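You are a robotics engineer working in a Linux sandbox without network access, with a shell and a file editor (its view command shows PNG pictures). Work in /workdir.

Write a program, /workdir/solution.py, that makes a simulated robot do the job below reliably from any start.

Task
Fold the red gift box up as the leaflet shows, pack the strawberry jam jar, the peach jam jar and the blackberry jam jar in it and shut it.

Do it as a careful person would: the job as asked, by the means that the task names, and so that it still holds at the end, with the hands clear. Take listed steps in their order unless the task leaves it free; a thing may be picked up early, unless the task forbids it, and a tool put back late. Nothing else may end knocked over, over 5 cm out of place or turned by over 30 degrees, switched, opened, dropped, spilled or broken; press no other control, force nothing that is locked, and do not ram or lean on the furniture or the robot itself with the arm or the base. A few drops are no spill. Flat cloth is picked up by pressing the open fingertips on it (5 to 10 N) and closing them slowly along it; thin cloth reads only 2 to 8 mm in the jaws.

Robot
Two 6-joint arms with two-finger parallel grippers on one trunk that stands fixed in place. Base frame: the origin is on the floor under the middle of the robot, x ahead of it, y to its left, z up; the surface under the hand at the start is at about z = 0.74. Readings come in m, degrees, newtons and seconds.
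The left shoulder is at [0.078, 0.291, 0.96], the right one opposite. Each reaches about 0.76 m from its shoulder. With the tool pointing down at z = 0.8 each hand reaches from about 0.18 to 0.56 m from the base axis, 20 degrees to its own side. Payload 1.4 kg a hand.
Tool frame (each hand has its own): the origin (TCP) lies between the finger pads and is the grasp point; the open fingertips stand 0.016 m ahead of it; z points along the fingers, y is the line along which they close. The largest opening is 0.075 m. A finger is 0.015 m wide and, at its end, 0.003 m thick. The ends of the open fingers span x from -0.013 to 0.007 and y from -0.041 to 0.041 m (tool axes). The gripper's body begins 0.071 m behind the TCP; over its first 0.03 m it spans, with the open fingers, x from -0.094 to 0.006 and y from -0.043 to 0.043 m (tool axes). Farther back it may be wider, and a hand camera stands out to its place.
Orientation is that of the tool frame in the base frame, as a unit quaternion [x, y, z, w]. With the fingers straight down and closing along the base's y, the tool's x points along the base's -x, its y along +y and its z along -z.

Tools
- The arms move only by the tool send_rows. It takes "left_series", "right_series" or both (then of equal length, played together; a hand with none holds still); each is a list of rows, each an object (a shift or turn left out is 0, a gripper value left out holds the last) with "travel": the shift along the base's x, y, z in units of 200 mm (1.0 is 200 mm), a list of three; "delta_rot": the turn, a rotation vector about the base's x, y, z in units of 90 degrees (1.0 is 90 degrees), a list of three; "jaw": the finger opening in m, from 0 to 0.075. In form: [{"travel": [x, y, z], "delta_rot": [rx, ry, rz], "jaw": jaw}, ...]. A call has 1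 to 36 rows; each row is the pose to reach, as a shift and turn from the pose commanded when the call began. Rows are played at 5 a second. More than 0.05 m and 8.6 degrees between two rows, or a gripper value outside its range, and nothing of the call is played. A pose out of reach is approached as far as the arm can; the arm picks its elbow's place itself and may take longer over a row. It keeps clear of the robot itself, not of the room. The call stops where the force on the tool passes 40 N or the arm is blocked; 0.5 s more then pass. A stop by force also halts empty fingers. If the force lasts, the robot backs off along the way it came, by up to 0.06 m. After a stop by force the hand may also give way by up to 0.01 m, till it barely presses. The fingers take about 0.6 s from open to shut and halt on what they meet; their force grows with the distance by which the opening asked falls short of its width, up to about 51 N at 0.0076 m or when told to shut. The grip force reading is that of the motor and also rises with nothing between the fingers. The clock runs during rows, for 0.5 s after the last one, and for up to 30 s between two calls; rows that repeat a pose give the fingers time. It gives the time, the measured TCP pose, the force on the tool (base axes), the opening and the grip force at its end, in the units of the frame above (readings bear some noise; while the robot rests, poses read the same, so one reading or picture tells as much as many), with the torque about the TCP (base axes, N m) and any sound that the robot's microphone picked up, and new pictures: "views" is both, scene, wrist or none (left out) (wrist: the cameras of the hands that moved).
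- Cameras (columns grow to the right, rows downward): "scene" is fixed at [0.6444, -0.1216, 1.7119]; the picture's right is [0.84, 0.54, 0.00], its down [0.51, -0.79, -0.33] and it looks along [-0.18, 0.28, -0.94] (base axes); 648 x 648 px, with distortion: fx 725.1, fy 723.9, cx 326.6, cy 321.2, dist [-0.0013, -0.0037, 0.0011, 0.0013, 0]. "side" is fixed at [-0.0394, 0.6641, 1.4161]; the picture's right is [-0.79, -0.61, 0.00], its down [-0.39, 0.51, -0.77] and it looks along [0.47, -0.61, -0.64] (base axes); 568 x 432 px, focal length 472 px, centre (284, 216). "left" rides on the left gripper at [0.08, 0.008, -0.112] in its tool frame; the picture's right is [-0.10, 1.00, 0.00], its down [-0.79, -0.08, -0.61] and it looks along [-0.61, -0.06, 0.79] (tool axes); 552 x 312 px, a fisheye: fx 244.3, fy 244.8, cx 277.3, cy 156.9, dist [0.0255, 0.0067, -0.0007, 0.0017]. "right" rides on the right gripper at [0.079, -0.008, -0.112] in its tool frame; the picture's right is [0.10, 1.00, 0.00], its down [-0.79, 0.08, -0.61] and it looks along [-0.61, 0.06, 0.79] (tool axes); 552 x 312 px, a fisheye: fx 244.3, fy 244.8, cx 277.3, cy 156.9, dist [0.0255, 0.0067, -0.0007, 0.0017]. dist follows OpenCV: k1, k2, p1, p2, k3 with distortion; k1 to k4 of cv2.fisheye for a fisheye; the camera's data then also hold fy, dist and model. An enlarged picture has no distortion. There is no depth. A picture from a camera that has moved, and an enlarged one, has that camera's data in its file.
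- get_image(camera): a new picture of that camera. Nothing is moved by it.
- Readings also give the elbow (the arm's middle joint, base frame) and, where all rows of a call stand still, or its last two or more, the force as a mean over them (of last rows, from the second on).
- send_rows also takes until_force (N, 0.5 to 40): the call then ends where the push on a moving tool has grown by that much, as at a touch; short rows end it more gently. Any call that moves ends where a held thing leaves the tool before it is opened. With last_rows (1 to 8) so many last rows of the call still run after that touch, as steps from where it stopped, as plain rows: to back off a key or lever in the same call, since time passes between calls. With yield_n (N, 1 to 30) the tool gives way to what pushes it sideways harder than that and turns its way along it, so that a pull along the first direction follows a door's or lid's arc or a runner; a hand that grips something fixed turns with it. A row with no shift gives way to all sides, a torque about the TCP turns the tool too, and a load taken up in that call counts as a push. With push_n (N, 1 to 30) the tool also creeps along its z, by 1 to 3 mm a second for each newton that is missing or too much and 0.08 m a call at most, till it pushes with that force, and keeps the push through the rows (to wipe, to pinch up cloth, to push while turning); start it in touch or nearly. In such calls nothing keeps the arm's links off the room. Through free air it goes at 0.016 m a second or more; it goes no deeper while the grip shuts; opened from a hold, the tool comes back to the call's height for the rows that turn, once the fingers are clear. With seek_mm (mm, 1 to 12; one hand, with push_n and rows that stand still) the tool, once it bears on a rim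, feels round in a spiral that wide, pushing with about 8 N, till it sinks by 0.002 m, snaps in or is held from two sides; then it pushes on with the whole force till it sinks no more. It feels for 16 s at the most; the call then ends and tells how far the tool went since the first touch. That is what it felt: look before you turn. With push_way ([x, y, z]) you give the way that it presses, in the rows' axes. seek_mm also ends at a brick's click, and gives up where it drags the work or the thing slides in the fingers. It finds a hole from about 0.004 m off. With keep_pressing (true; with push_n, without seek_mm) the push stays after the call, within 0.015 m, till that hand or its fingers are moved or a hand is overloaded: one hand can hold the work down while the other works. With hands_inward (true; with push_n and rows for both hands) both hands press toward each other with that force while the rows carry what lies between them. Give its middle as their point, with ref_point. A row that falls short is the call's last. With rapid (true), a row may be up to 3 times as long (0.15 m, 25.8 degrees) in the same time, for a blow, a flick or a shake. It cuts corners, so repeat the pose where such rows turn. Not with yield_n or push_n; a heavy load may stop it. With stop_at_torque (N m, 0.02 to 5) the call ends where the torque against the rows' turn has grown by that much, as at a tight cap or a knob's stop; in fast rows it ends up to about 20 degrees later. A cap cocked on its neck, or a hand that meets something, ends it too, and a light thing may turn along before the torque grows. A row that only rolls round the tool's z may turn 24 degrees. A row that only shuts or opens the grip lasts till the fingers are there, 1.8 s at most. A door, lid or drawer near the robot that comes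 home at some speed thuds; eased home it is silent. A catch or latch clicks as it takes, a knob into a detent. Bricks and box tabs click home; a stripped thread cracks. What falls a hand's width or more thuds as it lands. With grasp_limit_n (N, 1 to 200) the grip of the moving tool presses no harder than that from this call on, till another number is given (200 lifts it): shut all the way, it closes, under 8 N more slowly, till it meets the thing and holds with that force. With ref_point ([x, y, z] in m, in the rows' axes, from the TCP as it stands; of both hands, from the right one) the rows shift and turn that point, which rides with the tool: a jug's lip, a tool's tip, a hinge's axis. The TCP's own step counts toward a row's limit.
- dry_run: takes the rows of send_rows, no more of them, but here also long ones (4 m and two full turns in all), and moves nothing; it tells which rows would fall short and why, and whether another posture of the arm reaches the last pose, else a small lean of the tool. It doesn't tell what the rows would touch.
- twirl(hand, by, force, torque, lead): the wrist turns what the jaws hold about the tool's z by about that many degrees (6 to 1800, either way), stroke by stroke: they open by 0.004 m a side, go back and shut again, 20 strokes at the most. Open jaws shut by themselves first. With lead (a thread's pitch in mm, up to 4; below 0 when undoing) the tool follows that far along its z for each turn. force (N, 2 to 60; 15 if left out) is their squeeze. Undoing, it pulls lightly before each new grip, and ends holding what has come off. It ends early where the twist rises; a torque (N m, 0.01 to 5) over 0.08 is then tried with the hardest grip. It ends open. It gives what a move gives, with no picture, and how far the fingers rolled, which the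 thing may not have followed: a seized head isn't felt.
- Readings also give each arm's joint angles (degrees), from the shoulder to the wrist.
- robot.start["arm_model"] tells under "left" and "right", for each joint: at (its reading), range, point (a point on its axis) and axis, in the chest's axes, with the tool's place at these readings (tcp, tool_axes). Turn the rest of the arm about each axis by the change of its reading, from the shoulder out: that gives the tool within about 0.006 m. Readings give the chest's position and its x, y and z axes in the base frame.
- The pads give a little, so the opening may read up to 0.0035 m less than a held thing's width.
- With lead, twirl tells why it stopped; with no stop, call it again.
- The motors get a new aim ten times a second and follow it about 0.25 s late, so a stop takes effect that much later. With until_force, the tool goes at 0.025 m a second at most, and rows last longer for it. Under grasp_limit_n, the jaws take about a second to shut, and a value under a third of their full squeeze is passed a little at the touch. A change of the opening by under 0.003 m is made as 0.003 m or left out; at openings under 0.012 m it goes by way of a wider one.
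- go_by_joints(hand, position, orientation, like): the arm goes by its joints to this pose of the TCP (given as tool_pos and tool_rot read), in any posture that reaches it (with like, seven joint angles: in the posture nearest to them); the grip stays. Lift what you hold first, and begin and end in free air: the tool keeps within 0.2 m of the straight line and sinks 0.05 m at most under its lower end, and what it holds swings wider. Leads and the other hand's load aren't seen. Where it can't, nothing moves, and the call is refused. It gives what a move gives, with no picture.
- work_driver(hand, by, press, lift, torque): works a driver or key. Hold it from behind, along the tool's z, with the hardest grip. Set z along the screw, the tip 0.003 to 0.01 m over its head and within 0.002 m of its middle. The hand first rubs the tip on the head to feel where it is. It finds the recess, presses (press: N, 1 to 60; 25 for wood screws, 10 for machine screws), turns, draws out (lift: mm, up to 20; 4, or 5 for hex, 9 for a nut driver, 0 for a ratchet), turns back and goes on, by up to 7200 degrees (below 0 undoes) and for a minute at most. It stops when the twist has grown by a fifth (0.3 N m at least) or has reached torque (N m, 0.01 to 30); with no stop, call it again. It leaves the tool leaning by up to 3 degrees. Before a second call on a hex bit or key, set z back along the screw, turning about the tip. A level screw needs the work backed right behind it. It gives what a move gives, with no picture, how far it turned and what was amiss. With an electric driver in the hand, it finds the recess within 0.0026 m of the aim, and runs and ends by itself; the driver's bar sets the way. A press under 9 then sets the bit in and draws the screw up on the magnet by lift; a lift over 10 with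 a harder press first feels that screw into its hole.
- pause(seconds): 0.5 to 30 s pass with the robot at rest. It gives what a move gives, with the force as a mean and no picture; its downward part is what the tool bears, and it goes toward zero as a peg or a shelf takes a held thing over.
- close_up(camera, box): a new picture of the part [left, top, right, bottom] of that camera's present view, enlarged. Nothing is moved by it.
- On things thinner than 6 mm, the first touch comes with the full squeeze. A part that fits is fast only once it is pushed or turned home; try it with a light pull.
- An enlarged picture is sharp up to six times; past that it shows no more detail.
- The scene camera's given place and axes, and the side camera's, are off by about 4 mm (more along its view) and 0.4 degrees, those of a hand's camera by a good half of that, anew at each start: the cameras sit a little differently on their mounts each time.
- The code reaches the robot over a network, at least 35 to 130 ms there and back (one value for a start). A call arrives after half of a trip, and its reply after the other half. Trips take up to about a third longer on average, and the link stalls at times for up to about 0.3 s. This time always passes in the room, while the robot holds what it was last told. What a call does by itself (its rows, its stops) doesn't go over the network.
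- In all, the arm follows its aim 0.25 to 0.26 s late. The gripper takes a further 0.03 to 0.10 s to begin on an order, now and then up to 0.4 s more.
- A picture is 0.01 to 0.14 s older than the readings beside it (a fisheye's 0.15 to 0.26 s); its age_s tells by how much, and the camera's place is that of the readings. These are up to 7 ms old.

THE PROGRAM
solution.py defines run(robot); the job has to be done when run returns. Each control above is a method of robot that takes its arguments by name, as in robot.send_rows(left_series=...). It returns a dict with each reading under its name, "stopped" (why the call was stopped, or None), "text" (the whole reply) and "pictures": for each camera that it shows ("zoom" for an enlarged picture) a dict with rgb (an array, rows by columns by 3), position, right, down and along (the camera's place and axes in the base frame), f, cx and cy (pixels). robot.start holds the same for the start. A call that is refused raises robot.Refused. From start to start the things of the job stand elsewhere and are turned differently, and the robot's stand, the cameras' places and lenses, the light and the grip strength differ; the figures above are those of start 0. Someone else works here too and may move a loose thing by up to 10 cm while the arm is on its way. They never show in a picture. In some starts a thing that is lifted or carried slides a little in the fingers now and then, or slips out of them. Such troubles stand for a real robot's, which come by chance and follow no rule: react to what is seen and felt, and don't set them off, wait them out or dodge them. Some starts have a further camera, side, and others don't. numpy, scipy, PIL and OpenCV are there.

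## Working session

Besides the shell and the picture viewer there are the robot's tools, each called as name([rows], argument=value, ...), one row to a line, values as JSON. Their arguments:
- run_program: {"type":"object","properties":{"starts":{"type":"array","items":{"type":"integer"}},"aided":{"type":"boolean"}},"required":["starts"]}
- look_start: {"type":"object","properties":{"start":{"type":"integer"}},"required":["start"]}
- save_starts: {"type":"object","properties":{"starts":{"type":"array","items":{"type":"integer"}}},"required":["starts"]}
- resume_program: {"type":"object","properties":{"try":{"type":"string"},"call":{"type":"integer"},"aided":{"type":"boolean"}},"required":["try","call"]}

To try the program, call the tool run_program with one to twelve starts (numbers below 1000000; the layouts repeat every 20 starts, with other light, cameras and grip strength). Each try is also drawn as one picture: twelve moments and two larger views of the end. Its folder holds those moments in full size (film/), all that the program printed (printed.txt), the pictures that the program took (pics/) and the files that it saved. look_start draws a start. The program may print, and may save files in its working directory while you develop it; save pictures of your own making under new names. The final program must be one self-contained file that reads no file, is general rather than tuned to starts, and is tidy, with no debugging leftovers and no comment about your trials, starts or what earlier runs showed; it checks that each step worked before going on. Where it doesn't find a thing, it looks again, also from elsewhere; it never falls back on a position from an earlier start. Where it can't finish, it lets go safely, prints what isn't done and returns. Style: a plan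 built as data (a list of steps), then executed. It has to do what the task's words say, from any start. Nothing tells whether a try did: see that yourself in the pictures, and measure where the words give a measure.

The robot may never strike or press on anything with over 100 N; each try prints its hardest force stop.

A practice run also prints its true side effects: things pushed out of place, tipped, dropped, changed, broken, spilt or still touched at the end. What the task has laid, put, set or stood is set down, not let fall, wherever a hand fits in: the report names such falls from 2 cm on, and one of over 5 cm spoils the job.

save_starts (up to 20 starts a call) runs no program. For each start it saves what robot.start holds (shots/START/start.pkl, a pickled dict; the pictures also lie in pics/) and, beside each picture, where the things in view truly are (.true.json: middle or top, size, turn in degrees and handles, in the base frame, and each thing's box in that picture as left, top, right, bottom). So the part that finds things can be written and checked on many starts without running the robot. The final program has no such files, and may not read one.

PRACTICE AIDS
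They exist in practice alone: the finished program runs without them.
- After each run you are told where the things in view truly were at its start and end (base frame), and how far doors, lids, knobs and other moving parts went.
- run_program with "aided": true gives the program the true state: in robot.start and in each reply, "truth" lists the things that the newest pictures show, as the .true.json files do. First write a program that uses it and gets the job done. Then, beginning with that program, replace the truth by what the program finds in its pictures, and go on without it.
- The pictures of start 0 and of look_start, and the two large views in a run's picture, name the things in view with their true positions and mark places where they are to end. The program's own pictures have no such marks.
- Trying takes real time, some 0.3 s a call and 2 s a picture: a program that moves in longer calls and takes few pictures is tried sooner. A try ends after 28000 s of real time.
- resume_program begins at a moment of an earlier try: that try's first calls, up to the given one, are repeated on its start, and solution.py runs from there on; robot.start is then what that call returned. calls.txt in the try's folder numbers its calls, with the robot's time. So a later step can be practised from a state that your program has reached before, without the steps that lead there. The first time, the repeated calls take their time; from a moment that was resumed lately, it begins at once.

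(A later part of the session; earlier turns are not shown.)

run_program(starts=[21,23,24,25,26,28,29,32,34,35,38,39], aided=true)

```text
start 21: the program ran to its end; ended at 964 s after 528 calls; force stops 0; side effects: none; picture: runs/089_start21/film.png
truly, at the start (base frame, m): red gift box middle [0.367, 0.307, 0.741], turned -70.0 degrees; strawberry jam jar middle [0.284, -0.089, 0.761], turned -83.0 degrees; red gift box inside top [0.371, 0.308, 0.743], turned -70.0 degrees; peach jam jar middle [0.358, -0.079, 0.761], turned -83.0 degrees; blackberry jam jar middle [0.432, -0.069, 0.761], turned -83.0 degrees; red gift box front wall middle [0.296, 0.282, 0.741], turned to 0.0 degrees (shut 90.0, open 0.0); red gift box right front ear middle [0.333, 0.181, 0.741], turned to -0.0 degrees (shut 90.0, open 0.0); red gift box right outer wall middle [0.407, 0.194, 0.741], turned to -0.0 degrees (shut 90.0, open 0.0); red gift box right wall top middle [0.418, 0.163, 0.741], turned to -0.0 degrees (shut 90.0, open 0.0); red gift box left front ear middle [0.261, 0.384, 0.741], turned to -0.0 degrees (shut 90.0, open 0.0); red gift box back wall middle [0.438, 0.332, 0.741], turned to -0.0 degrees (shut 90.0, open 0.0); red gift box right inner wall middle [0.428, 0.134, 0.741], turned to -0.0 degrees (shut 90.0, open 0.0); red gift box right back ear middle [0.472, 0.23, 0.741], turned to 0.0 degrees (shut 90.0, open 0.0); red gift box left outer wall middle [0.327, 0.42, 0.741], turned to -0.0 degrees (shut 90.0, open 0.0); red gift box left wall top middle [0.316, 0.451, 0.741], turned to -0.0 degrees (shut 90.0, open 0.0); red gift box left back ear middle [0.401, 0.433, 0.741], turned to 0.0 degrees (shut 90.0, open 0.0)
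truly, at the end (base frame, m): red gift box middle [0.418, 0.157, 0.741], turned -79.0 degrees; strawberry jam jar middle [0.426, 0.109, 0.76], turned -45.0 degrees; red gift box inside top [0.422, 0.157, 0.743], turned -79.0 degrees; peach jam jar middle [0.419, 0.157, 0.76], turned -26.0 degrees; blackberry jam jar middle [0.414, 0.199, 0.76], turned -26.0 degrees; red gift box left wall top middle [0.402, 0.243, 0.8], turned to 80.3 degrees (shut 90.0, open 0.0); red gift box left front ear middle [0.376, 0.238, 0.769], turned to 89.4 degrees (shut 90.0, open 0.0); red gift box left outer wall middle [0.401, 0.246, 0.771], turned to 89.6 degrees (shut 90.0, open 0.0); red gift box left inner wall middle [0.403, 0.239, 0.772], turned to 98.9 degrees (shut 90.0, open 0.0); red gift box left lid wing middle [0.405, 0.235, 0.776], turned to 90.1 degrees (shut 90.0, open 0.0); red gift box left back ear middle [0.427, 0.248, 0.768], turned to 89.4 degrees (shut 90.0, open 0.0)
truly, parts that move: red gift box front wall turns from 90 (shut) to 0 (open) degrees: 0 at the start, 0 to 151.6 on the way, 89.1 at the end; red gift box right front ear turns from 90 (shut) to 0 (open) degrees: -0 at the start, -33 to 172 on the way, 89.4 at the end; red gift box right outer wall turns from 90 (shut) to 0 (open) degrees: -0 at the start, -0.1 to 90.6 on the way, 89.6 at the end; red gift box right wall top turns from 90 (shut) to 0 (open) degrees: -0 at the start, -2.1 to 98.9 on the way, 81 at the end; red gift box left front ear turns from 90 (shut) to 0 (open) degrees: -0 at the start, -33 to 172 on the way, 89.4 at the end; red gift box back wall turns from 90 (shut) to 0 (open) degrees: -0 at the start, -0.1 to 138.8 on the way, 91.3 at the end; red gift box right inner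 wall turns from 90 (shut) to 0 (open) degrees: -0 at the start, -0 to 110.8 on the way, 98.2 at the end; red gift box right back ear turns from 90 (shut) to 0 (open) degrees: 0 at the start, -5.2 to 165.6 on the way, 89.4 at the end
finished

start 23: the program ran to its end; ended at 974 s after 523 calls; force stops 0; side effects: none; picture: runs/089_start23/film.png
truly, at the start (base frame, m): red gift box middle [0.404, 0.246, 0.741], turned -96.0 degrees; strawberry jam jar middle [0.33, -0.213, 0.761], turned -90.0 degrees; red gift box inside top [0.408, 0.246, 0.743], turned -96.0 degrees; peach jam jar middle [0.405, -0.214, 0.761], turned -90.0 degrees; blackberry jam jar middle [0.48, -0.215, 0.761], turned -90.0 degrees; red gift box right front ear middle [0.319, 0.147, 0.741], turned to -0.0 degrees (shut 90.0, open 0.0); red gift box right outer wall middle [0.391, 0.127, 0.741], turned to -0.0 degrees (shut 90.0, open 0.0); red gift box right wall top middle [0.387, 0.095, 0.741], turned to -0.0 degrees (shut 90.0, open 0.0); red gift box right inner wall middle [0.384, 0.064, 0.741], turned to -0.0 degrees (shut 90.0, open 0.0); red gift box front wall middle [0.329, 0.254, 0.741], turned to 0.0 degrees (shut 90.0, open 0.0); red gift box right back ear middle [0.466, 0.131, 0.741], turned to 0.0 degrees (shut 90.0, open 0.0); tasting jar tray middle [0.405, -0.214, 0.746], turned -90.0 degrees; red gift box back wall middle [0.479, 0.238, 0.741], turned to -0.0 degrees (shut 90.0, open 0.0); red gift box right lid wing middle [0.541, 0.13, 0.741], turned to 0.0 degrees (shut 90.0, open 0.0); red gift box left front ear middle [0.342, 0.361, 0.741], turned to -0.0 degrees (shut 90.0, open 0.0); red gift box lid middle [0.552, 0.23, 0.741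], turned to -0.0 degrees (shut 90.0, open 0.0)
truly, at the end (base frame, m): red gift box middle [0.405, 0.158, 0.741], turned -77.0 degrees; strawberry jam jar middle [0.416, 0.112, 0.76], turned -37.0 degrees; red gift box inside top [0.409, 0.159, 0.743], turned -77.0 degrees; peach jam jar middle [0.405, 0.157, 0.76], turned -32.0 degrees; red gift box left wall top middle [0.385, 0.243, 0.8], turned to 81.9 degrees (shut 90.0, open 0.0); red gift box left front ear middle [0.359, 0.237, 0.769], turned to 89.4 degrees (shut 90.0, open 0.0); red gift box left outer wall middle [0.384, 0.246, 0.771], turned to 89.6 degrees (shut 90.0, open 0.0); red gift box left inner wall middle [0.386, 0.239, 0.772], turned to 97.3 degrees (shut 90.0, open 0.0); red gift box left lid wing middle [0.389, 0.235, 0.776], turned to 92.7 degrees (shut 90.0, open 0.0); red gift box left back ear middle [0.41, 0.249, 0.768], turned to 89.4 degrees (shut 90.0, open 0.0); tasting jar tray middle [0.405, -0.214, 0.746], turned -90.0 degrees
truly, parts that move: red gift box right front ear turns from 90 (shut) to 0 (open) degrees: -0 at the start, -28.7 to 172 on the way, 89.4 at the end; red gift box right outer wall turns from 90 (shut) to 0 (open) degrees: -0 at the start, -0.1 to 90.5 on the way, 89.6 at the end; red gift box right wall top turns from 90 (shut) to 0 (open) degrees: -0 at the start, -1.6 to 99.1 on the way, 80.8 at the end; red gift box right inner wall turns from 90 (shut) to 0 (open) degrees: -0 at the start, -0 to 110.9 on the way, 98.4 at the end; red gift box front wall turns from 90 (shut) to 0 (open) degrees: 0 at the start, 0 to 149.8 on the way, 89.1 at the end; red gift box right back ear turns from 90 (shut) to 0 (open) degrees: 0 at the start, -5.3 to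 164.7 on the way, 89.4 at the end; red gift box back wall turns from 90 (shut) to 0 (open) degrees: -0 at the start, -0.1 to 139 on the way, 91.3 at the end; red gift box right lid wing turns from 90 (shut) to 0 (open) degrees: 0 at the start, 0 to 172 on the way, 93.4 at the end
finished

start 24: the program ran to its end; ended at 969 s after 525 calls; force stops 0; side effects: none; picture: runs/089_start24/film.png
truly, at the start (base frame, m): red gift box middle [0.374, 0.302, 0.741], turned -106.0 degrees; strawberry jam jar middle [0.367, -0.11, 0.761], turned -78.0 degrees; red gift box inside top [0.378, 0.301, 0.743], turned -106.0 degrees; peach jam jar middle [0.44, -0.095, 0.761], turned -78.0 degrees; blackberry jam jar middle [0.514, -0.08, 0.761], turned -78.0 degrees; red gift box right front ear middle [0.274, 0.218, 0.741], turned to -0.0 degrees (shut 90.0, open 0.0); red gift box front wall middle [0.301, 0.322, 0.741], turned to 0.0 degrees (shut 90.0, open 0.0); red gift box right outer wall middle [0.342, 0.186, 0.741], turned to -0.0 degrees (shut 90.0, open 0.0); red gift box right wall top middle [0.333, 0.155, 0.741], turned to -0.0 degrees (shut 90.0, open 0.0); red gift box right inner wall middle [0.324, 0.125, 0.741], turned to -0.0 degrees (shut 90.0, open 0.0); red gift box right back ear middle [0.416, 0.178, 0.741], turned to 0.0 degrees (shut 90.0, open 0.0); red gift box back wall middle [0.447, 0.281, 0.741], turned to -0.0 degrees (shut 90.0, open 0.0); red gift box left front ear middle [0.331, 0.425, 0.741], turned to -0.0 degrees (shut 90.0, open 0.0); red gift box left outer wall middle [0.406, 0.417, 0.741], turned to -0.0 degrees (shut 90.0, open 0.0); red gift box left back ear middle [0.474, 0.385, 0.741],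 turned to 0.0 degrees (shut 90.0, open 0.0); red gift box left wall top middle [0.415, 0.449, 0.741], turned to -0.0 degrees (shut 90.0, open 0.0)
truly, at the end (base frame, m): red gift box middle [0.416, 0.155, 0.741], turned -79.0 degrees; strawberry jam jar middle [0.424, 0.107, 0.76], turned -24.0 degrees; red gift box inside top [0.42, 0.156, 0.743], turned -79.0 degrees; peach jam jar middle [0.418, 0.155, 0.76], turned -22.0 degrees; blackberry jam jar middle [0.411, 0.2, 0.76], turned -22.0 degrees; red gift box left wall top middle [0.399, 0.241, 0.8], turned to 79.7 degrees (shut 90.0, open 0.0); red gift box left front ear middle [0.373, 0.236, 0.769], turned to 89.4 degrees (shut 90.0, open 0.0); red gift box left outer wall middle [0.398, 0.244, 0.771], turned to 89.6 degrees (shut 90.0, open 0.0); red gift box left inner wall middle [0.4, 0.237, 0.773], turned to 99.4 degrees (shut 90.0, open 0.0); red gift box left lid wing middle [0.402, 0.233, 0.776], turned to 90.1 degrees (shut 90.0, open 0.0); red gift box left back ear middle [0.424, 0.246, 0.768], turned to 89.4 degrees (shut 90.0, open 0.0)
truly, parts that move: red gift box right front ear turns from 90 (shut) to 0 (open) degrees: -0 at the start, -29.1 to 172 on the way, 89.4 at the end; red gift box front wall turns from 90 (shut) to 0 (open) degrees: 0 at the start, -0.1 to 149.9 on the way, 89.1 at the end; red gift box right outer wall turns from 90 (shut) to 0 (open) degrees: -0 at the start, -0.2 to 90.5 on the way, 89.5 at the end; red gift box right wall top turns from 90 (shut) to 0 (open) degrees: -0 at the start, -1.3 to 99.4 on the way, 86.9 at the end; red gift box right inner wall turns from 90 (shut) to 0 (open) degrees: -0 at the start, -0 to 111.1 on the way, 92.4 at the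 end; red gift box right back ear turns from 90 (shut) to 0 (open) degrees: 0 at the start, -5 to 166.1 on the way, 89.4 at the end; red gift box back wall turns from 90 (shut) to 0 (open) degrees: -0 at the start, -0.1 to 138.7 on the way, 91.3 at the end; red gift box left front ear turns from 90 (shut) to 0 (open) degrees: -0 at the start, -29.1 to 172 on the way, 89.4 at the end
finished

start 25: the program ran to its end; ended at 973 s after 542 calls; force stops 0; side effects: none; picture: runs/089_start25/film.png
truly, at the start (base frame, m): red gift box middle [0.366, 0.132, 0.741], turned -64.0 degrees; strawberry jam jar middle [0.297, -0.133, 0.761], turned -98.0 degrees; red gift box inside top [0.37, 0.133, 0.743], turned -64.0 degrees; peach jam jar middle [0.371, -0.143, 0.761], turned -98.0 degrees; blackberry jam jar middle [0.445, -0.153, 0.761], turned -98.0 degrees; red gift box front wall middle [0.298, 0.099, 0.741], turned to 0.0 degrees (shut 90.0, open 0.0); red gift box left front ear middle [0.253, 0.197, 0.741], turned to -0.0 degrees (shut 90.0, open 0.0); red gift box left outer wall middle [0.314, 0.24, 0.741], turned to -0.0 degrees (shut 90.0, open 0.0); red gift box right front ear middle [0.346, 0.003, 0.741], turned to -0.0 degrees (shut 90.0, open 0.0); red gift box back wall middle [0.434, 0.164, 0.741], turned to -0.0 degrees (shut 90.0, open 0.0); tasting jar tray middle [0.371, -0.143, 0.746], turned -98.0 degrees; red gift box right outer wall middle [0.418, 0.023, 0.741], turned to -0.0 degrees (shut 90.0, open 0.0); red gift box left wall top middle [0.3, 0.269, 0.741], turned to -0.0 degrees (shut 90.0, open 0.0); red gift box left back ear middle [0.386, 0.261, 0.741], turned to 0.0 degrees (shut 90.0, open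 0.0); red gift box right wall top middle [0.432, -0.006, 0.741], turned to -0.0 degrees (shut 90.0, open 0.0); red gift box right back ear middle [0.479, 0.067, 0.741], turned to 0.0 degrees (shut 90.0, open 0.0)
truly, at the end (base frame, m): red gift box middle [0.413, 0.15, 0.741], turned -79.0 degrees; strawberry jam jar middle [0.422, 0.103, 0.76], turned -46.0 degrees; red gift box inside top [0.417, 0.151, 0.743], turned -79.0 degrees; peach jam jar middle [0.412, 0.151, 0.76], turned -48.0 degrees; blackberry jam jar middle [0.404, 0.196, 0.76], turned -42.0 degrees; red gift box left wall top middle [0.396, 0.236, 0.8], turned to 79.4 degrees (shut 90.0, open 0.0); red gift box left front ear middle [0.37, 0.231, 0.769], turned to 89.4 degrees (shut 90.0, open 0.0); red gift box left outer wall middle [0.395, 0.239, 0.771], turned to 89.6 degrees (shut 90.0, open 0.0); red gift box left inner wall middle [0.397, 0.232, 0.773], turned to 99.8 degrees (shut 90.0, open 0.0); red gift box left lid wing middle [0.399, 0.228, 0.776], turned to 90.5 degrees (shut 90.0, open 0.0); red gift box left back ear middle [0.421, 0.241, 0.768], turned to 89.4 degrees (shut 90.0, open 0.0); washing basket middle [0.6, -0.41, 0.79], turned -90.0 degrees; green t-shirt middle [0.603, -0.401, 0.776], its own corners (two of the hem, then the upper outer ends) [[0.524, -0.405, 0.745], [0.596, -0.397, 0.745], [0.652, -0.499, 0.745], [0.548, -0.324, 0.745]], the middle of its top edge [0.687, -0.424, 0.749], 20% lying open
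truly, parts that move: red gift box front wall turns from 90 (shut) to 0 (open) degrees: 0 at the start, 0 to 150.1 on the way, 89.1 at the end; red gift box left front ear turns from 90 (shut) to 0 (open) degrees: -0 at the start, -30.7 to 172 on the way, 89.4 at the end; red gift box left outer wall turns from 90 (shut) to 0 (open) degrees: -0 at the start, -0.2 to 90.8 on the way, 89.6 at the end; red gift box right front ear turns from 90 (shut) to 0 (open) degrees: -0 at the start, -30.7 to 172 on the way, 89.4 at the end; red gift box back wall turns from 90 (shut) to 0 (open) degrees: -0 at the start, -0.1 to 138.8 on the way, 91.3 at the end; red gift box right outer wall turns from 90 (shut) to 0 (open) degrees: -0 at the start, -0.2 to 90.5 on the way, 89.6 at the end; red gift box left wall top turns from 90 (shut) to 0 (open) degrees: -0 at the start, -1.2 to 96.6 on the way, 79.4 at the end; red gift box left back ear turns from 90 (shut) to 0 (open) degrees: 0 at the start, -1.1 to 168 on the way, 89.4 at the end
finished

start 26: the program ran to its end; ended at 472 s after 280 calls; force stops 0; side effects: none; picture: runs/089_start26/film.png
truly, at the start (base frame, m): red gift box middle [0.411, 0.183, 0.741], turned -36.0 degrees; strawberry jam jar middle [0.396, -0.1, 0.761], turned -83.0 degrees; red gift box inside top [0.413, 0.186, 0.743], turned -36.0 degrees; peach jam jar middle [0.47, -0.091, 0.761], turned -83.0 degrees; blackberry jam jar middle [0.545, -0.083, 0.761], turned -83.0 degrees; red gift box front wall middle [0.366, 0.122, 0.741], turned to 0.0 degrees (shut 90.0, open 0.0); red gift box left front ear middle [0.28, 0.187, 0.741], turned to -0.0 degrees (shut 90.0, open 0.0); red gift box left outer wall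 middle [0.314, 0.254, 0.741], turned to -0.0 degrees (shut 90.0, open 0.0); red gift box left wall top middle [0.288, 0.273, 0.741], turned to -0.0 degrees (shut 90.0, open 0.0); red gift box back wall middle [0.456, 0.244, 0.741], turned to -0.0 degrees (shut 90.0, open 0.0); red gift box left back ear middle [0.368, 0.306, 0.741], turned to 0.0 degrees (shut 90.0, open 0.0); red gift box left inner wall middle [0.263, 0.292, 0.741], turned to -0.0 degrees (shut 90.0, open 0.0); red gift box right front ear middle [0.453, 0.059, 0.741], turned to -0.0 degrees (shut 90.0, open 0.0); red gift box right outer wall middle [0.507, 0.111, 0.741], turned to -0.0 degrees (shut 90.0, open 0.0); red gift box right back ear middle [0.541, 0.178, 0.741], turned to 0.0 degrees (shut 90.0, open 0.0); red gift box lid middle [0.499, 0.303, 0.741], turned to -0.0 degrees (shut 90.0, open 0.0)
truly, at the end (base frame, m): red gift box middle [0.416, 0.187, 0.742], turned -85.0 degrees; strawberry jam jar middle [0.397, -0.102, 0.761], turned -83.0 degrees; red gift box inside top [0.42, 0.188, 0.743], turned -85.0 degrees; peach jam jar middle [0.472, -0.093, 0.761], turned -83.0 degrees; blackberry jam jar middle [0.546, -0.084, 0.761], turned -83.0 degrees; red gift box left inner wall middle [0.4, 0.368, 0.754], turned to 26.2 degrees (shut 90.0, open 0.0); red gift box left front ear middle [0.346, 0.288, 0.765], turned to -14.7 degrees (shut 90.0, open 0.0); red gift box left wall top middle [0.403, 0.339, 0.742], turned to -0.4 degrees (shut 90.0, open 0.0); red gift box left outer wall middle [0.406, 0.307, 0.742], turned to 0.0 degrees (shut 90.0, open 0.0); red gift box left lid wing middle [0.482, 0.294, 0.84], turned to 0.3 degrees (shut 90.0, open 0.0); red gift box left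 back ear middle [0.462, 0.299, 0.768], turned to -0.9 degrees (shut 90.0, open 0.0); red gift box front wall middle [0.36, 0.182, 0.768], turned to 69.7 degrees (shut 90.0, open 0.0); red gift box tuck flap middle [0.499, 0.195, 0.909], turned to 18.6 degrees (shut 90.0, open 0.0); red gift box lid middle [0.491, 0.194, 0.84], turned to 4.2 degrees (shut 90.0, open 0.0)
truly, parts that move: red gift box front wall turns from 90 (shut) to 0 (open) degrees: 0 at the start, 0 to 150.7 on the way, 69.7 at the end; red gift box left front ear turns from 90 (shut) to 0 (open) degrees: -0 at the start, -32.7 to -0 on the way, -14.7 at the end; red gift box left outer wall turns from 90 (shut) to 0 (open) degrees: -0 at the start, -0.3 to 0.2 on the way, 0 at the end; red gift box left wall top turns from 90 (shut) to 0 (open) degrees: -0 at the start, -0.4 to 0.7 on the way, -0.4 at the end; red gift box back wall turns from 90 (shut) to 0 (open) degrees: -0 at the start, -0.1 to 138.8 on the way, 72.2 at the end; red gift box left back ear turns from 90 (shut) to 0 (open) degrees: 0 at the start, -1 to 0.2 on the way, -0.9 at the end; red gift box left inner wall turns from 90 (shut) to 0 (open) degrees: -0 at the start, -0 to 56.9 on the way, 26.2 at the end; red gift box right front ear turns from 90 (shut) to 0 (open) degrees: -0 at the start, -32.7 to 0.1 on the way, -14.7 at the end
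Could not fold the right back ear in: no free way for the left arm.
Could not fold the right back ear in: no free way for the left arm.
Could not fold the right back ear in: no free way for the left arm.
Could not fold the right back ear in: no free way for the left arm.
Could not fold the right back ear in: no free way for the left arm.
Not done: fold the right back ear in.

start 28: the program ran to its end; ended at 479 s after 297 calls; force stops 0; side effects: none; picture: runs/089_start28/film.png
truly, at the start (base frame, m): red gift box middle [0.329, 0.253, 0.741], turned -86.0 degrees; strawberry jam jar middle [0.373, -0.076, 0.761], turned -91.0 degrees; red gift box inside top [0.333, 0.254, 0.743], turned -86.0 degrees; peach jam jar middle [0.448, -0.078, 0.761], turned -91.0 degrees; blackberry jam jar middle [0.523, -0.079, 0.761], turned -91.0 degrees; red gift box right front ear middle [0.262, 0.141, 0.741], turned to -0.0 degrees (shut 90.0, open 0.0); red gift box front wall middle [0.254, 0.248, 0.741], turned to 0.0 degrees (shut 90.0, open 0.0); red gift box right outer wall middle [0.337, 0.134, 0.741], turned to -0.0 degrees (shut 90.0, open 0.0); red gift box right wall top middle [0.339, 0.101, 0.741], turned to -0.0 degrees (shut 90.0, open 0.0); red gift box right inner wall middle [0.341, 0.07, 0.741], turned to -0.0 degrees (shut 90.0, open 0.0); red gift box right back ear middle [0.41, 0.151, 0.741], turned to 0.0 degrees (shut 90.0, open 0.0); red gift box back wall middle [0.404, 0.259, 0.741], turned to -0.0 degrees (shut 90.0, open 0.0); red gift box left front ear middle [0.247, 0.356, 0.741], turned to -0.0 degrees (shut 90.0, open 0.0); red gift box left outer wall middle [0.32, 0.373, 0.741], turned to -0.0 degrees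 (shut 90.0, open 0.0); red gift box right lid wing middle [0.484, 0.164, 0.741], turned to 0.0 degrees (shut 90.0, open 0.0); red gift box lid middle [0.478, 0.264, 0.741], turned to -0.0 degrees (shut 90.0, open 0.0)
truly, at the end (base frame, m): red gift box middle [0.371, 0.223, 0.742], turned -85.0 degrees; strawberry jam jar middle [0.373, -0.076, 0.761], turned -91.0 degrees; red gift box inside top [0.375, 0.223, 0.743], turned -85.0 degrees; peach jam jar middle [0.448, -0.078, 0.761], turned -91.0 degrees; blackberry jam jar middle [0.523, -0.079, 0.761], turned -91.0 degrees; red gift box left inner wall middle [0.355, 0.406, 0.742], turned to -0.0 degrees (shut 90.0, open 0.0); red gift box left front ear middle [0.301, 0.324, 0.765], turned to -12.0 degrees (shut 90.0, open 0.0); red gift box left wall top middle [0.357, 0.375, 0.742], turned to 0.0 degrees (shut 90.0, open 0.0); red gift box left lid wing middle [0.437, 0.329, 0.84], turned to 0.6 degrees (shut 90.0, open 0.0); red gift box left outer wall middle [0.36, 0.342, 0.742], turned to 0.1 degrees (shut 90.0, open 0.0); red gift box left back ear middle [0.416, 0.335, 0.767], turned to -1.2 degrees (shut 90.0, open 0.0); red gift box tuck flap middle [0.455, 0.23, 0.909], turned to 21.0 degrees (shut 90.0, open 0.0); red gift box front wall middle [0.314, 0.218, 0.768], turned to 68.1 degrees (shut 90.0, open 0.0); red gift box lid middle [0.446, 0.229, 0.84], turned to 3.4 degrees (shut 90.0, open 0.0); red gift box back wall middle [0.426, 0.228, 0.769], turned to 71.9 degrees (shut 90.0, open 0.0)
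truly, parts that move: red gift box right front ear turns from 90 (shut) to 0 (open) degrees: -0 at the start, -28.4 to -0 on the way, -12 at the end; red gift box front wall turns from 90 (shut) to 0 (open) degrees: 0 at the start, -0.1 to 149.6 on the way, 68.1 at the end; red gift box right outer wall turns from 90 (shut) to 0 (open) degrees: -0 at the start, -0.1 to 0.8 on the way, -0.1 at the end; red gift box right wall top turns from 90 (shut) to 0 (open) degrees: -0 at the start, -0.4 to 2.3 on the way, -0 at the end; red gift box right inner wall turns from 90 (shut) to 0 (open) degrees: -0 at the start, -0 to 55.1 on the way, 25.3 at the end; red gift box right back ear turns from 90 (shut) to 0 (open) degrees: 0 at the start, -4.9 to 0.8 on the way, -1.2 at the end; red gift box back wall turns from 90 (shut) to 0 (open) degrees: -0 at the start, -0.1 to 138.7 on the way, 71.9 at the end; red gift box left front ear turns from 90 (shut) to 0 (open) degrees: -0 at the start, -28.4 to -0 on the way, -12 at the end
Could not lift the left side flap off the table: left hand out of reach, approached as far as the arm can.
Could not lift the left side flap off the table: left hand out of reach, approached as far as the arm can.
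Could not lift the left side flap off the table: left hand out of reach, approached as far as the arm can.
Could not lift the left side flap off the table: left hand out of reach, approached as far as the arm can.
Could not lift the left side flap off the table: left hand out of reach, approached as far as the arm can.
Not done: lift the left side flap off the table.

start 29: the program ran to its end; ended at 1050 s after 547 calls; force stops 0; side effects: none; picture: runs/089_start29/film.png
truly, at the start (base frame, m): red gift box middle [0.36, 0.082, 0.741], turned -97.0 degrees; strawberry jam jar middle [0.297, -0.247, 0.761], turned -89.0 degrees; red gift box inside top [0.364, 0.081, 0.743], turned -97.0 degrees; peach jam jar middle [0.372, -0.246, 0.761], turned -89.0 degrees; blackberry jam jar middle [0.447, -0.246, 0.761], turned -89.0 degrees; tasting jar tray middle [0.372, -0.246, 0.746], turned -89.0 degrees; red gift box right front ear middle [0.274, -0.016, 0.741], turned to -0.0 degrees (shut 90.0, open 0.0); red gift box front wall middle [0.285, 0.091, 0.741], turned to 0.0 degrees (shut 90.0, open 0.0); red gift box right outer wall middle [0.345, -0.037, 0.741], turned to -0.0 degrees (shut 90.0, open 0.0); red gift box right wall top middle [0.341, -0.069, 0.741], turned to -0.0 degrees (shut 90.0, open 0.0); red gift box right inner wall middle [0.338, -0.101, 0.741], turned to -0.0 degrees (shut 90.0, open 0.0); red gift box right back ear middle [0.42, -0.034, 0.741], turned to 0.0 degrees (shut 90.0, open 0.0); red gift box back wall middle [0.435, 0.073, 0.741], turned to -0.0 degrees (shut 90.0, open 0.0); red gift box left front ear middle [0.3, 0.198, 0.741], turned to -0.0 degrees (shut 90.0, open 0.0); red gift box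 left outer wall middle [0.375, 0.201, 0.741], turned to -0.0 degrees (shut 90.0, open 0.0); red gift box left wall top middle [0.379, 0.233, 0.741], turned to -0.0 degrees (shut 90.0, open 0.0)
truly, at the end (base frame, m): red gift box middle [0.417, 0.142, 0.741], turned -80.0 degrees; strawberry jam jar middle [0.422, 0.094, 0.76], turned -37.0 degrees; red gift box inside top [0.421, 0.143, 0.743], turned -80.0 degrees; peach jam jar middle [0.415, 0.141, 0.76], turned -36.0 degrees; blackberry jam jar middle [0.408, 0.188, 0.76], turned -35.0 degrees; red gift box left wall top middle [0.402, 0.229, 0.8], turned to 79.4 degrees (shut 90.0, open 0.0); red gift box left front ear middle [0.376, 0.224, 0.769], turned to 89.4 degrees (shut 90.0, open 0.0); tasting jar tray middle [0.372, -0.246, 0.746], turned -89.0 degrees; red gift box left outer wall middle [0.401, 0.232, 0.771], turned to 89.6 degrees (shut 90.0, open 0.0); red gift box left inner wall middle [0.403, 0.225, 0.773], turned to 99.8 degrees (shut 90.0, open 0.0); red gift box left lid wing middle [0.405, 0.221, 0.776], turned to 89.0 degrees (shut 90.0, open 0.0); red gift box left back ear middle [0.427, 0.233, 0.768], turned to 89.4 degrees (shut 90.0, open 0.0); washing basket middle [0.6, -0.51, 0.79], turned -90.0 degrees; green t-shirt middle [0.603, -0.501, 0.776], its own corners (two of the hem, then the upper outer ends) [[0.524, -0.505, 0.745], [0.596, -0.497, 0.745], [0.652, -0.599, 0.745], [0.548, -0.424, 0.745]], the middle of its top edge [0.687, -0.524, 0.749], 20% lying open
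truly, parts that move: red gift box right front ear turns from 90 (shut) to 0 (open) degrees: -0 at the start, -29.3 to 172 on the way, 89.4 at the end; red gift box front wall turns from 90 (shut) to 0 (open) degrees: 0 at the start, -0.1 to 149.9 on the way, 89.1 at the end; red gift box right outer wall turns from 90 (shut) to 0 (open) degrees: -0 at the start, -0.2 to 90.6 on the way, 89.7 at the end; red gift box right wall top turns from 90 (shut) to 0 (open) degrees: -0 at the start, -2 to 99.1 on the way, 76.8 at the end; red gift box right inner wall turns from 90 (shut) to 0 (open) degrees: -0 at the start, -0 to 110.8 on the way, 102.3 at the end; red gift box right back ear turns from 90 (shut) to 0 (open) degrees: 0 at the start, -5.1 to 168.3 on the way, 89.4 at the end; red gift box back wall turns from 90 (shut) to 0 (open) degrees: -0 at the start, -0.1 to 138.8 on the way, 91.3 at the end; red gift box left front ear turns from 90 (shut) to 0 (open) degrees: -0 at the start, -29.3 to 172 on the way, 89.4 at the end
finished

start 32: the program ran to its end; ended at 1081 s after 591 calls; force stops 0; side effects: none; picture: runs/089_start32/film.png
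truly, at the start (base frame, m): red gift box middle [0.316, 0.144, 0.741], turned -98.0 degrees; strawberry jam jar middle [0.293, -0.234, 0.761], turned -97.0 degrees; red gift box inside top [0.319, 0.144, 0.743], turned -98.0 degrees; peach jam jar middle [0.367, -0.243, 0.761], turned -97.0 degrees; blackberry jam jar middle [0.442, -0.252, 0.761], turned -97.0 degrees; tasting jar tray middle [0.367, -0.243, 0.746], turned -97.0 degrees; red gift box right front ear middle [0.227, 0.049, 0.741], turned to -0.0 degrees (shut 90.0, open 0.0); red gift box front wall middle [0.241, 0.155, 0.741], turned to 0.0 degrees (shut 90.0, open 0.0); red gift box right outer wall middle [0.298, 0.026, 0.741], turned to -0.0 degrees (shut 90.0, open 0.0); red gift box right wall top middle [0.293, -0.006, 0.741], turned to -0.0 degrees (shut 90.0, open 0.0); red gift box right back ear middle [0.373, 0.027, 0.741], turned to 0.0 degrees (shut 90.0, open 0.0); red gift box right inner wall middle [0.289, -0.038, 0.741], turned to -0.0 degrees (shut 90.0, open 0.0); red gift box back wall middle [0.39, 0.133, 0.741], turned to -0.0 degrees (shut 90.0, open 0.0); red gift box left front ear middle [0.258, 0.261, 0.741], turned to -0.0 degrees (shut 90.0, open 0.0); red gift box left outer wall middle [0.333, 0.263, 0.741], turned to -0.0 degrees (shut 90.0, open 0.0); red gift box right lid wing middle [0.448, 0.023, 0.741], turned to 0.0 degrees (shut 90.0, open 0.0)
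truly, at the end (base frame, m): red gift box middle [0.421, 0.154, 0.741], turned -79.0 degrees; strawberry jam jar middle [0.424, 0.106, 0.76], turned -58.0 degrees; red gift box inside top [0.425, 0.155, 0.743], turned -79.0 degrees; peach jam jar middle [0.421, 0.155, 0.76], turned -42.0 degrees; blackberry jam jar middle [0.412, 0.201, 0.76], turned -46.0 degrees; red gift box left wall top middle [0.405, 0.24, 0.8], turned to 77.5 degrees (shut 90.0, open 0.0); red gift box left front ear middle [0.368, 0.233, 0.774], turned to 89.4 degrees (shut 90.0, open 0.0); red gift box left outer wall middle [0.404, 0.243, 0.771], turned to 89.6 degrees (shut 90.0, open 0.0); tasting jar tray middle [0.367, -0.243, 0.746], turned -97.0 degrees; red gift box left inner wall middle [0.406, 0.237, 0.773], turned to 101.6 degrees (shut 90.0, open 0.0); red gift box left lid wing middle [0.408, 0.232, 0.776], turned to 90.5 degrees (shut 90.0, open 0.0); red gift box left back ear middle [0.43, 0.245, 0.768], turned to 89.4 degrees (shut 90.0, open 0.0); washing basket middle [0.6, -0.51, 0.79], turned -90.0 degrees; green t-shirt middle [0.603, -0.501, 0.776], its own corners (two of the hem, then the upper outer ends) [[0.524, -0.505, 0.745], [0.596, -0.497, 0.745], [0.652, -0.599, 0.745], [0.548, -0.424, 0.745]], the middle of its top edge [0.687, -0.524, 0.749], 20% lying open
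truly, parts that move: red gift box right front ear turns from 90 (shut) to 0 (open) degrees: -0 at the start, -28.4 to 172 on the way, 89.3 at the end; red gift box front wall turns from 90 (shut) to 0 (open) degrees: 0 at the start, -0.1 to 149.7 on the way, 69.6 at the end; red gift box right outer wall turns from 90 (shut) to 0 (open) degrees: -0 at the start, -0.2 to 90.5 on the way, 89.6 at the end; red gift box right wall top turns from 90 (shut) to 0 (open) degrees: -0 at the start, -2 to 96.8 on the way, 80.2 at the end; red gift box right back ear turns from 90 (shut) to 0 (open) degrees: 0 at the start, -5.1 to 164.9 on the way, 89.4 at the end; red gift box right inner wall turns from 90 (shut) to 0 (open) degrees: -0 at the start, -0 to 108.4 on the way, 99 at the end; red gift box back wall turns from 90 (shut) to 0 (open) degrees: -0 at the start, -0.2 to 138.8 on the way, 91.3 at the end; red gift box left front ear turns from 90 (shut) to 0 (open) degrees: -0 at the start, -28.4 to 172 on the way, 89.4 at the end
Could not roll the left side wall in and lock it: the tab did not click.
finished

start 34: the program ran to its end; ended at 1025 s after 562 calls; force stops 0; side effects: none; picture: runs/089_start34/film.png
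truly, at the start (base frame, m): red gift box middle [0.408, 0.237, 0.741], turned -102.0 degrees; strawberry jam jar middle [0.338, -0.121, 0.761], turned -96.0 degrees; red gift box inside top [0.412, 0.236, 0.743], turned -102.0 degrees; peach jam jar middle [0.412, -0.129, 0.761], turned -96.0 degrees; blackberry jam jar middle [0.487, -0.138, 0.761], turned -96.0 degrees; red gift box front wall middle [0.334, 0.252, 0.741], turned to 0.0 degrees (shut 90.0, open 0.0); red gift box right front ear middle [0.313, 0.147, 0.741], turned to -0.0 degrees (shut 90.0, open 0.0); red gift box right outer wall middle [0.383, 0.119, 0.741], turned to -0.0 degrees (shut 90.0, open 0.0); red gift box right wall top middle [0.376, 0.087, 0.741], turned to -0.0 degrees (shut 90.0, open 0.0); red gift box back wall middle [0.482, 0.221, 0.741], turned to -0.0 degrees (shut 90.0, open 0.0); red gift box right back ear middle [0.458, 0.116, 0.741], turned to 0.0 degrees (shut 90.0, open 0.0); red gift box right inner wall middle [0.37, 0.057, 0.741], turned to -0.0 degrees (shut 90.0, open 0.0); red gift box left front ear middle [0.357, 0.357, 0.741], turned to -0.0 degrees (shut 90.0, open 0.0); red gift box left outer wall middle [0.432, 0.354, 0.741], turned to -0.0 degrees (shut 90.0, open 0.0); red gift box left back ear middle [0.502, 0.327, 0.741], turned to 0.0 degrees (shut 90.0, open 0.0); red gift box left wall top middle [0.439, 0.386, 0.741], turned to -0.0 degrees (shut 90.0, open 0.0)
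truly, at the end (base frame, m): red gift box middle [0.404, 0.122, 0.741], turned -79.0 degrees; strawberry jam jar middle [0.413, 0.076, 0.76], turned -41.0 degrees; red gift box inside top [0.408, 0.123, 0.743], turned -79.0 degrees; peach jam jar middle [0.405, 0.123, 0.76], turned -42.0 degrees; blackberry jam jar middle [0.395, 0.171, 0.76], turned -41.0 degrees; red gift box left wall top middle [0.387, 0.208, 0.8], turned to 80.6 degrees (shut 90.0, open 0.0); red gift box left front ear middle [0.361, 0.203, 0.769], turned to 89.4 degrees (shut 90.0, open 0.0); red gift box left outer wall middle [0.386, 0.212, 0.771], turned to 89.6 degrees (shut 90.0, open 0.0); red gift box left inner wall middle [0.388, 0.205, 0.772], turned to 98.5 degrees (shut 90.0, open 0.0); red gift box left lid wing middle [0.39, 0.2, 0.776], turned to 92.0 degrees (shut 90.0, open 0.0); red gift box left back ear middle [0.412, 0.213, 0.768], turned to 89.4 degrees (shut 90.0, open 0.0)
truly, parts that move: red gift box front wall turns from 90 (shut) to 0 (open) degrees: 0 at the start, 0 to 151.7 on the way, 89.1 at the end; red gift box right front ear turns from 90 (shut) to 0 (open) degrees: -0 at the start, -32.4 to 172 on the way, 89.4 at the end; red gift box right outer wall turns from 90 (shut) to 0 (open) degrees: -0 at the start, -0.1 to 90.6 on the way, 89.6 at the end; red gift box right wall top turns from 90 (shut) to 0 (open) degrees: -0 at the start, -1.8 to 98.8 on the way, 78.6 at the end; red gift box back wall turns from 90 (shut) to 0 (open) degrees: -0 at the start, -0.2 to 138.9 on the way, 91.3 at the end; red gift box right back ear turns from 90 (shut) to 0 (open) degrees: 0 at the start, -5.2 to 168.2 on the way, 89.4 at the end; red gift box right inner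 wall turns from 90 (shut) to 0 (open) degrees: -0 at the start, -0 to 110.9 on the way, 100.5 at the end; red gift box left front ear turns from 90 (shut) to 0 (open) degrees: -0 at the start, -32.4 to 172 on the way, 89.4 at the end
Could not fold the back wall up: stopped in row 9 (right hand): the arm was blocked (hand on something outside); the commanded pose is now the measured one.
Could not take the blackberry jam jar: the right fingers shut to 0.0 mm.
finished

start 35: the program ran to its end; ended at 972 s after 521 calls; force stops 0; side effects: none; picture: runs/089_start35/film.png
truly, at the start (base frame, m): red gift box middle [0.315, 0.221, 0.741], turned -97.0 degrees; strawberry jam jar middle [0.285, -0.108, 0.761], turned -100.0 degrees; red gift box inside top [0.319, 0.221, 0.743], turned -97.0 degrees; peach jam jar middle [0.359, -0.12, 0.761], turned -100.0 degrees; blackberry jam jar middle [0.433, -0.133, 0.761], turned -100.0 degrees; red gift box back wall middle [0.391, 0.212, 0.741], turned to -0.0 degrees (shut 90.0, open 0.0); red gift box front wall middle [0.241, 0.23, 0.741], turned to 0.0 degrees (shut 90.0, open 0.0); red gift box right outer wall middle [0.302, 0.102, 0.741], turned to -0.0 degrees (shut 90.0, open 0.0); red gift box right back ear middle [0.377, 0.106, 0.741], turned to 0.0 degrees (shut 90.0, open 0.0); red gift box lid middle [0.464, 0.204, 0.741], turned to -0.0 degrees (shut 90.0, open 0.0); red gift box left back ear middle [0.401, 0.319, 0.741], turned to 0.0 degrees (shut 90.0, open 0.0); red gift box left outer wall middle [0.329, 0.34, 0.741], turned to -0.0 degrees (shut 90.0, open 0.0); red gift box right front ear middle [0.23, 0.123, 0.741], turned to -0.0 degrees (shut 90.0, open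 0.0); red gift box right wall top middle [0.298, 0.07, 0.741], turned to -0.0 degrees (shut 90.0, open 0.0); red gift box left front ear middle [0.254, 0.336, 0.741], turned to -0.0 degrees (shut 90.0, open 0.0); red gift box right lid wing middle [0.452, 0.104, 0.741], turned to 0.0 degrees (shut 90.0, open 0.0)
truly, at the end (base frame, m): red gift box middle [0.415, 0.148, 0.741], turned -80.0 degrees; strawberry jam jar middle [0.425, 0.101, 0.76], turned -60.0 degrees; red gift box inside top [0.419, 0.149, 0.743], turned -80.0 degrees; blackberry jam jar middle [0.406, 0.198, 0.76], turned -45.0 degrees; red gift box left wall top middle [0.4, 0.234, 0.8], turned to 79.4 degrees (shut 90.0, open 0.0); red gift box left front ear middle [0.373, 0.23, 0.769], turned to 89.4 degrees (shut 90.0, open 0.0); red gift box left outer wall middle [0.399, 0.238, 0.771], turned to 89.6 degrees (shut 90.0, open 0.0); red gift box left inner wall middle [0.4, 0.231, 0.773], turned to 99.8 degrees (shut 90.0, open 0.0); red gift box left lid wing middle [0.403, 0.227, 0.776], turned to 89.8 degrees (shut 90.0, open 0.0); red gift box left back ear middle [0.425, 0.239, 0.768], turned to 89.4 degrees (shut 90.0, open 0.0); washing basket middle [0.6, -0.41, 0.79], turned -90.0 degrees; green t-shirt middle [0.603, -0.401, 0.776], its own corners (two of the hem, then the upper outer ends) [[0.524, -0.405, 0.745], [0.596, -0.397, 0.745], [0.652, -0.499, 0.745], [0.548, -0.324, 0.745]], the middle of its top edge [0.687, -0.424, 0.749], 20% lying open
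truly, parts that move: red gift box back wall turns from 90 (shut) to 0 (open) degrees: -0 at the start, -0.1 to 138.7 on the way, 91.3 at the end; red gift box front wall turns from 90 (shut) to 0 (open) degrees: 0 at the start, -0.1 to 148.7 on the way, 89.1 at the end; red gift box right outer wall turns from 90 (shut) to 0 (open) degrees: -0 at the start, -0.2 to 90.6 on the way, 89.6 at the end; red gift box right back ear turns from 90 (shut) to 0 (open) degrees: 0 at the start, -5 to 165.7 on the way, 89.4 at the end; red gift box lid turns from 90 (shut) to 0 (open) degrees: -0 at the start, -0 to 91.5 on the way, 91.5 at the end; red gift box left back ear turns from 90 (shut) to 0 (open) degrees: 0 at the start, -1 to 166.8 on the way, 89.4 at the end; red gift box left outer wall turns from 90 (shut) to 0 (open) degrees: -0 at the start, -0.2 to 90.5 on the way, 89.6 at the end; red gift box right front ear turns from 90 (shut) to 0 (open) degrees: -0 at the start, -25.2 to 172 on the way, 89.4 at the end
finished

start 38: the program ran to its end; ended at 1277 s after 764 calls; force stops 0; side effects: gift lid is still touched; gift flap is still touched; picture: runs/089_start38/film.png
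truly, at the start (base frame, m): red gift box middle [0.41, 0.24, 0.741], turned -96.0 degrees; strawberry jam jar middle [0.346, -0.077, 0.761], turned -101.0 degrees; red gift box inside top [0.414, 0.239, 0.743], turned -96.0 degrees; peach jam jar middle [0.419, -0.091, 0.761], turned -101.0 degrees; blackberry jam jar middle [0.493, -0.105, 0.761], turned -101.0 degrees; red gift box front wall middle [0.335, 0.248, 0.741], turned to 0.0 degrees (shut 90.0, open 0.0); red gift box right front ear middle [0.325, 0.141, 0.741], turned to -0.0 degrees (shut 90.0, open 0.0); tasting jar tray middle [0.419, -0.091, 0.746], turned -101.0 degrees; red gift box right outer wall middle [0.397, 0.12, 0.741], turned to -0.0 degrees (shut 90.0, open 0.0); red gift box right wall top middle [0.394, 0.088, 0.741], turned to -0.0 degrees (shut 90.0, open 0.0); red gift box left front ear middle [0.348, 0.354, 0.741], turned to -0.0 degrees (shut 90.0, open 0.0); red gift box back wall middle [0.485, 0.232, 0.741], turned to -0.0 degrees (shut 90.0, open 0.0); red gift box right inner wall middle [0.391, 0.057, 0.741], turned to -0.0 degrees (shut 90.0, open 0.0); red gift box right back ear middle [0.472, 0.125, 0.741], turned to 0.0 degrees (shut 90.0, open 0.0); red gift box left outer wall middle [0.423, 0.359, 0.741], turned to -0.0 degrees (shut 90.0, open 0.0); red gift box left wall top middle [0.426, 0.391, 0.741], turned to -0.0 degrees (shut 90.0, open 0.0)
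truly, at the end (base frame, m): red gift box middle [0.224, 0.478, 0.882], turned 54.0 degrees; strawberry jam jar middle [0.265, 0.526, 0.864], turned 91.0 degrees; red gift box inside top [0.222, 0.481, 0.884], turned 54.0 degrees; peach jam jar middle [0.247, 0.497, 0.886], turned 91.0 degrees; blackberry jam jar middle [0.226, 0.469, 0.908], turned 89.0 degrees; red gift box lid middle [0.226, 0.55, 0.975], turned to -9.1 degrees (shut 90.0, open 0.0); red gift box tuck flap middle [0.252, 0.551, 1.001], turned to 125.0 degrees (shut 90.0, open 0.0); red gift box back wall middle [0.202, 0.519, 0.913], turned to 87.6 degrees (shut 90.0, open 0.0); red gift box left lid wing middle [0.204, 0.483, 1.018], turned to 90.0 degrees (shut 90.0, open 0.0); red gift box right lid wing middle [0.282, 0.592, 0.933], turned to 92.8 degrees (shut 90.0, open 0.0); red gift box right wall top middle [0.294, 0.558, 0.884], turned to 75.3 degrees (shut 90.0, open 0.0); red gift box left back ear middle [0.173, 0.445, 0.957], turned to 86.3 degrees (shut 90.0, open 0.0); red gift box front wall middle [0.272, 0.457, 0.899], turned to 89.1 degrees (shut 90.0, open 0.0); red gift box right back ear middle [0.259, 0.566, 0.862], turned to 89.4 degrees (shut 90.0, open 0.0); red gift box left inner wall middle [0.196, 0.423, 0.986], turned to 66.3 degrees (shut 90.0, open 0.0); red gift box right inner wall middle [0.28, 0.547, 0.863], turned to 105.0 degrees (shut 90.0, open 0.0)
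truly, parts that move: red gift box front wall turns from 90 (shut) to 0 (open) degrees: 0 at the start, 0 to 150.1 on the way, 89.1 at the end; red gift box right front ear turns from 90 (shut) to 0 (open) degrees: -0 at the start, -29.8 to 172 on the way, 89.4 at the end; red gift box right outer wall turns from 90 (shut) to 0 (open) degrees: -0 at the start, -0.1 to 90.6 on the way, 89.8 at the end; red gift box right wall top turns from 90 (shut) to 0 (open) degrees: -0 at the start, -1.7 to 98.6 on the way, 75.3 at the end; red gift box left front ear turns from 90 (shut) to 0 (open) degrees: -0 at the start, -29.8 to 172 on the way, 88.7 at the end; red gift box back wall turns from 90 (shut) to 0 (open) degrees: -0 at the start, -0.1 to 138.9 on the way, 87.6 at the end; red gift box right inner wall turns from 90 (shut) to 0 (open) degrees: -0 at the start, -0 to 117.2 on the way, 105 at the end; red gift box right back ear turns from 90 (shut) to 0 (open) degrees: 0 at the start, -5.3 to 164.6 on the way, 89.4 at the end
Could not stand the strawberry jam jar in the box: the box does not stay put.
Could not tuck the lid in: the box is not in sight.
finished

start 39: the program ran to its end; ended at 1006 s after 547 calls; force stops 0; side effects: none; picture: runs/089_start39/film.png
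truly, at the start (base frame, m): red gift box middle [0.416, 0.234, 0.741], turned -115.0 degrees; strawberry jam jar middle [0.359, -0.157, 0.761], turned -82.0 degrees; red gift box inside top [0.42, 0.232, 0.743], turned -115.0 degrees; peach jam jar middle [0.433, -0.147, 0.761], turned -82.0 degrees; blackberry jam jar middle [0.507, -0.136, 0.761], turned -82.0 degrees; red gift box right front ear middle [0.304, 0.167, 0.741], turned to -0.0 degrees (shut 90.0, open 0.0); red gift box right outer wall middle [0.366, 0.125, 0.741], turned to -0.0 degrees (shut 90.0, open 0.0); red gift box right wall top middle [0.353, 0.095, 0.741], turned to -0.0 degrees (shut 90.0, open 0.0); red gift box right inner wall middle [0.34, 0.067, 0.741], turned to -0.0 degrees (shut 90.0, open 0.0); red gift box front wall middle [0.348, 0.265, 0.741], turned to 0.0 degrees (shut 90.0, open 0.0); red gift box right back ear middle [0.439, 0.105, 0.741], turned to 0.0 degrees (shut 90.0, open 0.0); red gift box back wall middle [0.485, 0.202, 0.741], turned to -0.0 degrees (shut 90.0, open 0.0); red gift box left front ear middle [0.394, 0.362, 0.741], turned to -0.0 degrees (shut 90.0, open 0.0); red gift box right lid wing middle [0.51, 0.08, 0.741], turned to 0.0 degrees (shut 90.0, open 0.0); red gift box left outer wall middle [0.466, 0.343, 0.741], turned to -0.0 degrees (shut 90.0, open 0.0); red gift box lid middle [0.552, 0.171, 0.741], turned to -0.0 degrees (shut 90.0, open 0.0)
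truly, at the end (base frame, m): red gift box middle [0.415, 0.161, 0.741], turned -77.0 degrees; strawberry jam jar middle [0.424, 0.115, 0.76], turned -26.0 degrees; red gift box inside top [0.419, 0.162, 0.743], turned -77.0 degrees; peach jam jar middle [0.415, 0.162, 0.76], turned -25.0 degrees; blackberry jam jar middle [0.403, 0.213, 0.76], turned -23.0 degrees; red gift box left wall top middle [0.396, 0.246, 0.8], turned to 79.2 degrees (shut 90.0, open 0.0); red gift box left front ear middle [0.37, 0.24, 0.769], turned to 89.4 degrees (shut 90.0, open 0.0); red gift box left outer wall middle [0.395, 0.249, 0.771], turned to 89.6 degrees (shut 90.0, open 0.0); red gift box left inner wall middle [0.397, 0.242, 0.773], turned to 100.0 degrees (shut 90.0, open 0.0); red gift box left lid wing middle [0.399, 0.238, 0.776], turned to 90.9 degrees (shut 90.0, open 0.0); red gift box left back ear middle [0.421, 0.252, 0.768], turned to 89.4 degrees (shut 90.0, open 0.0)
truly, parts that move: red gift box right front ear turns from 90 (shut) to 0 (open) degrees: -0 at the start, -29.9 to 172 on the way, 89.4 at the end; red gift box right outer wall turns from 90 (shut) to 0 (open) degrees: -0 at the start, -0.2 to 90.6 on the way, 89.6 at the end; red gift box right wall top turns from 90 (shut) to 0 (open) degrees: -0 at the start, -1.3 to 98.9 on the way, 80.8 at the end; red gift box right inner wall turns from 90 (shut) to 0 (open) degrees: -0 at the start, -0.1 to 111.1 on the way, 98.4 at the end; red gift box front wall turns from 90 (shut) to 0 (open) degrees: 0 at the start, 0 to 150.2 on the way, 89.1 at the end; red gift box right back ear turns from 90 (shut) to 0 (open) degrees: 0 at the start, -5.4 to 165.5 on the way, 89.4 at the end; red gift box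 back wall turns from 90 (shut) to 0 (open) degrees: -0 at the start, -0.1 to 139 on the way, 91.3 at the end; red gift box left front ear turns from 90 (shut) to 0 (open) degrees: -0 at the start, -29.9 to 172 on the way, 89.4 at the end
finished
```

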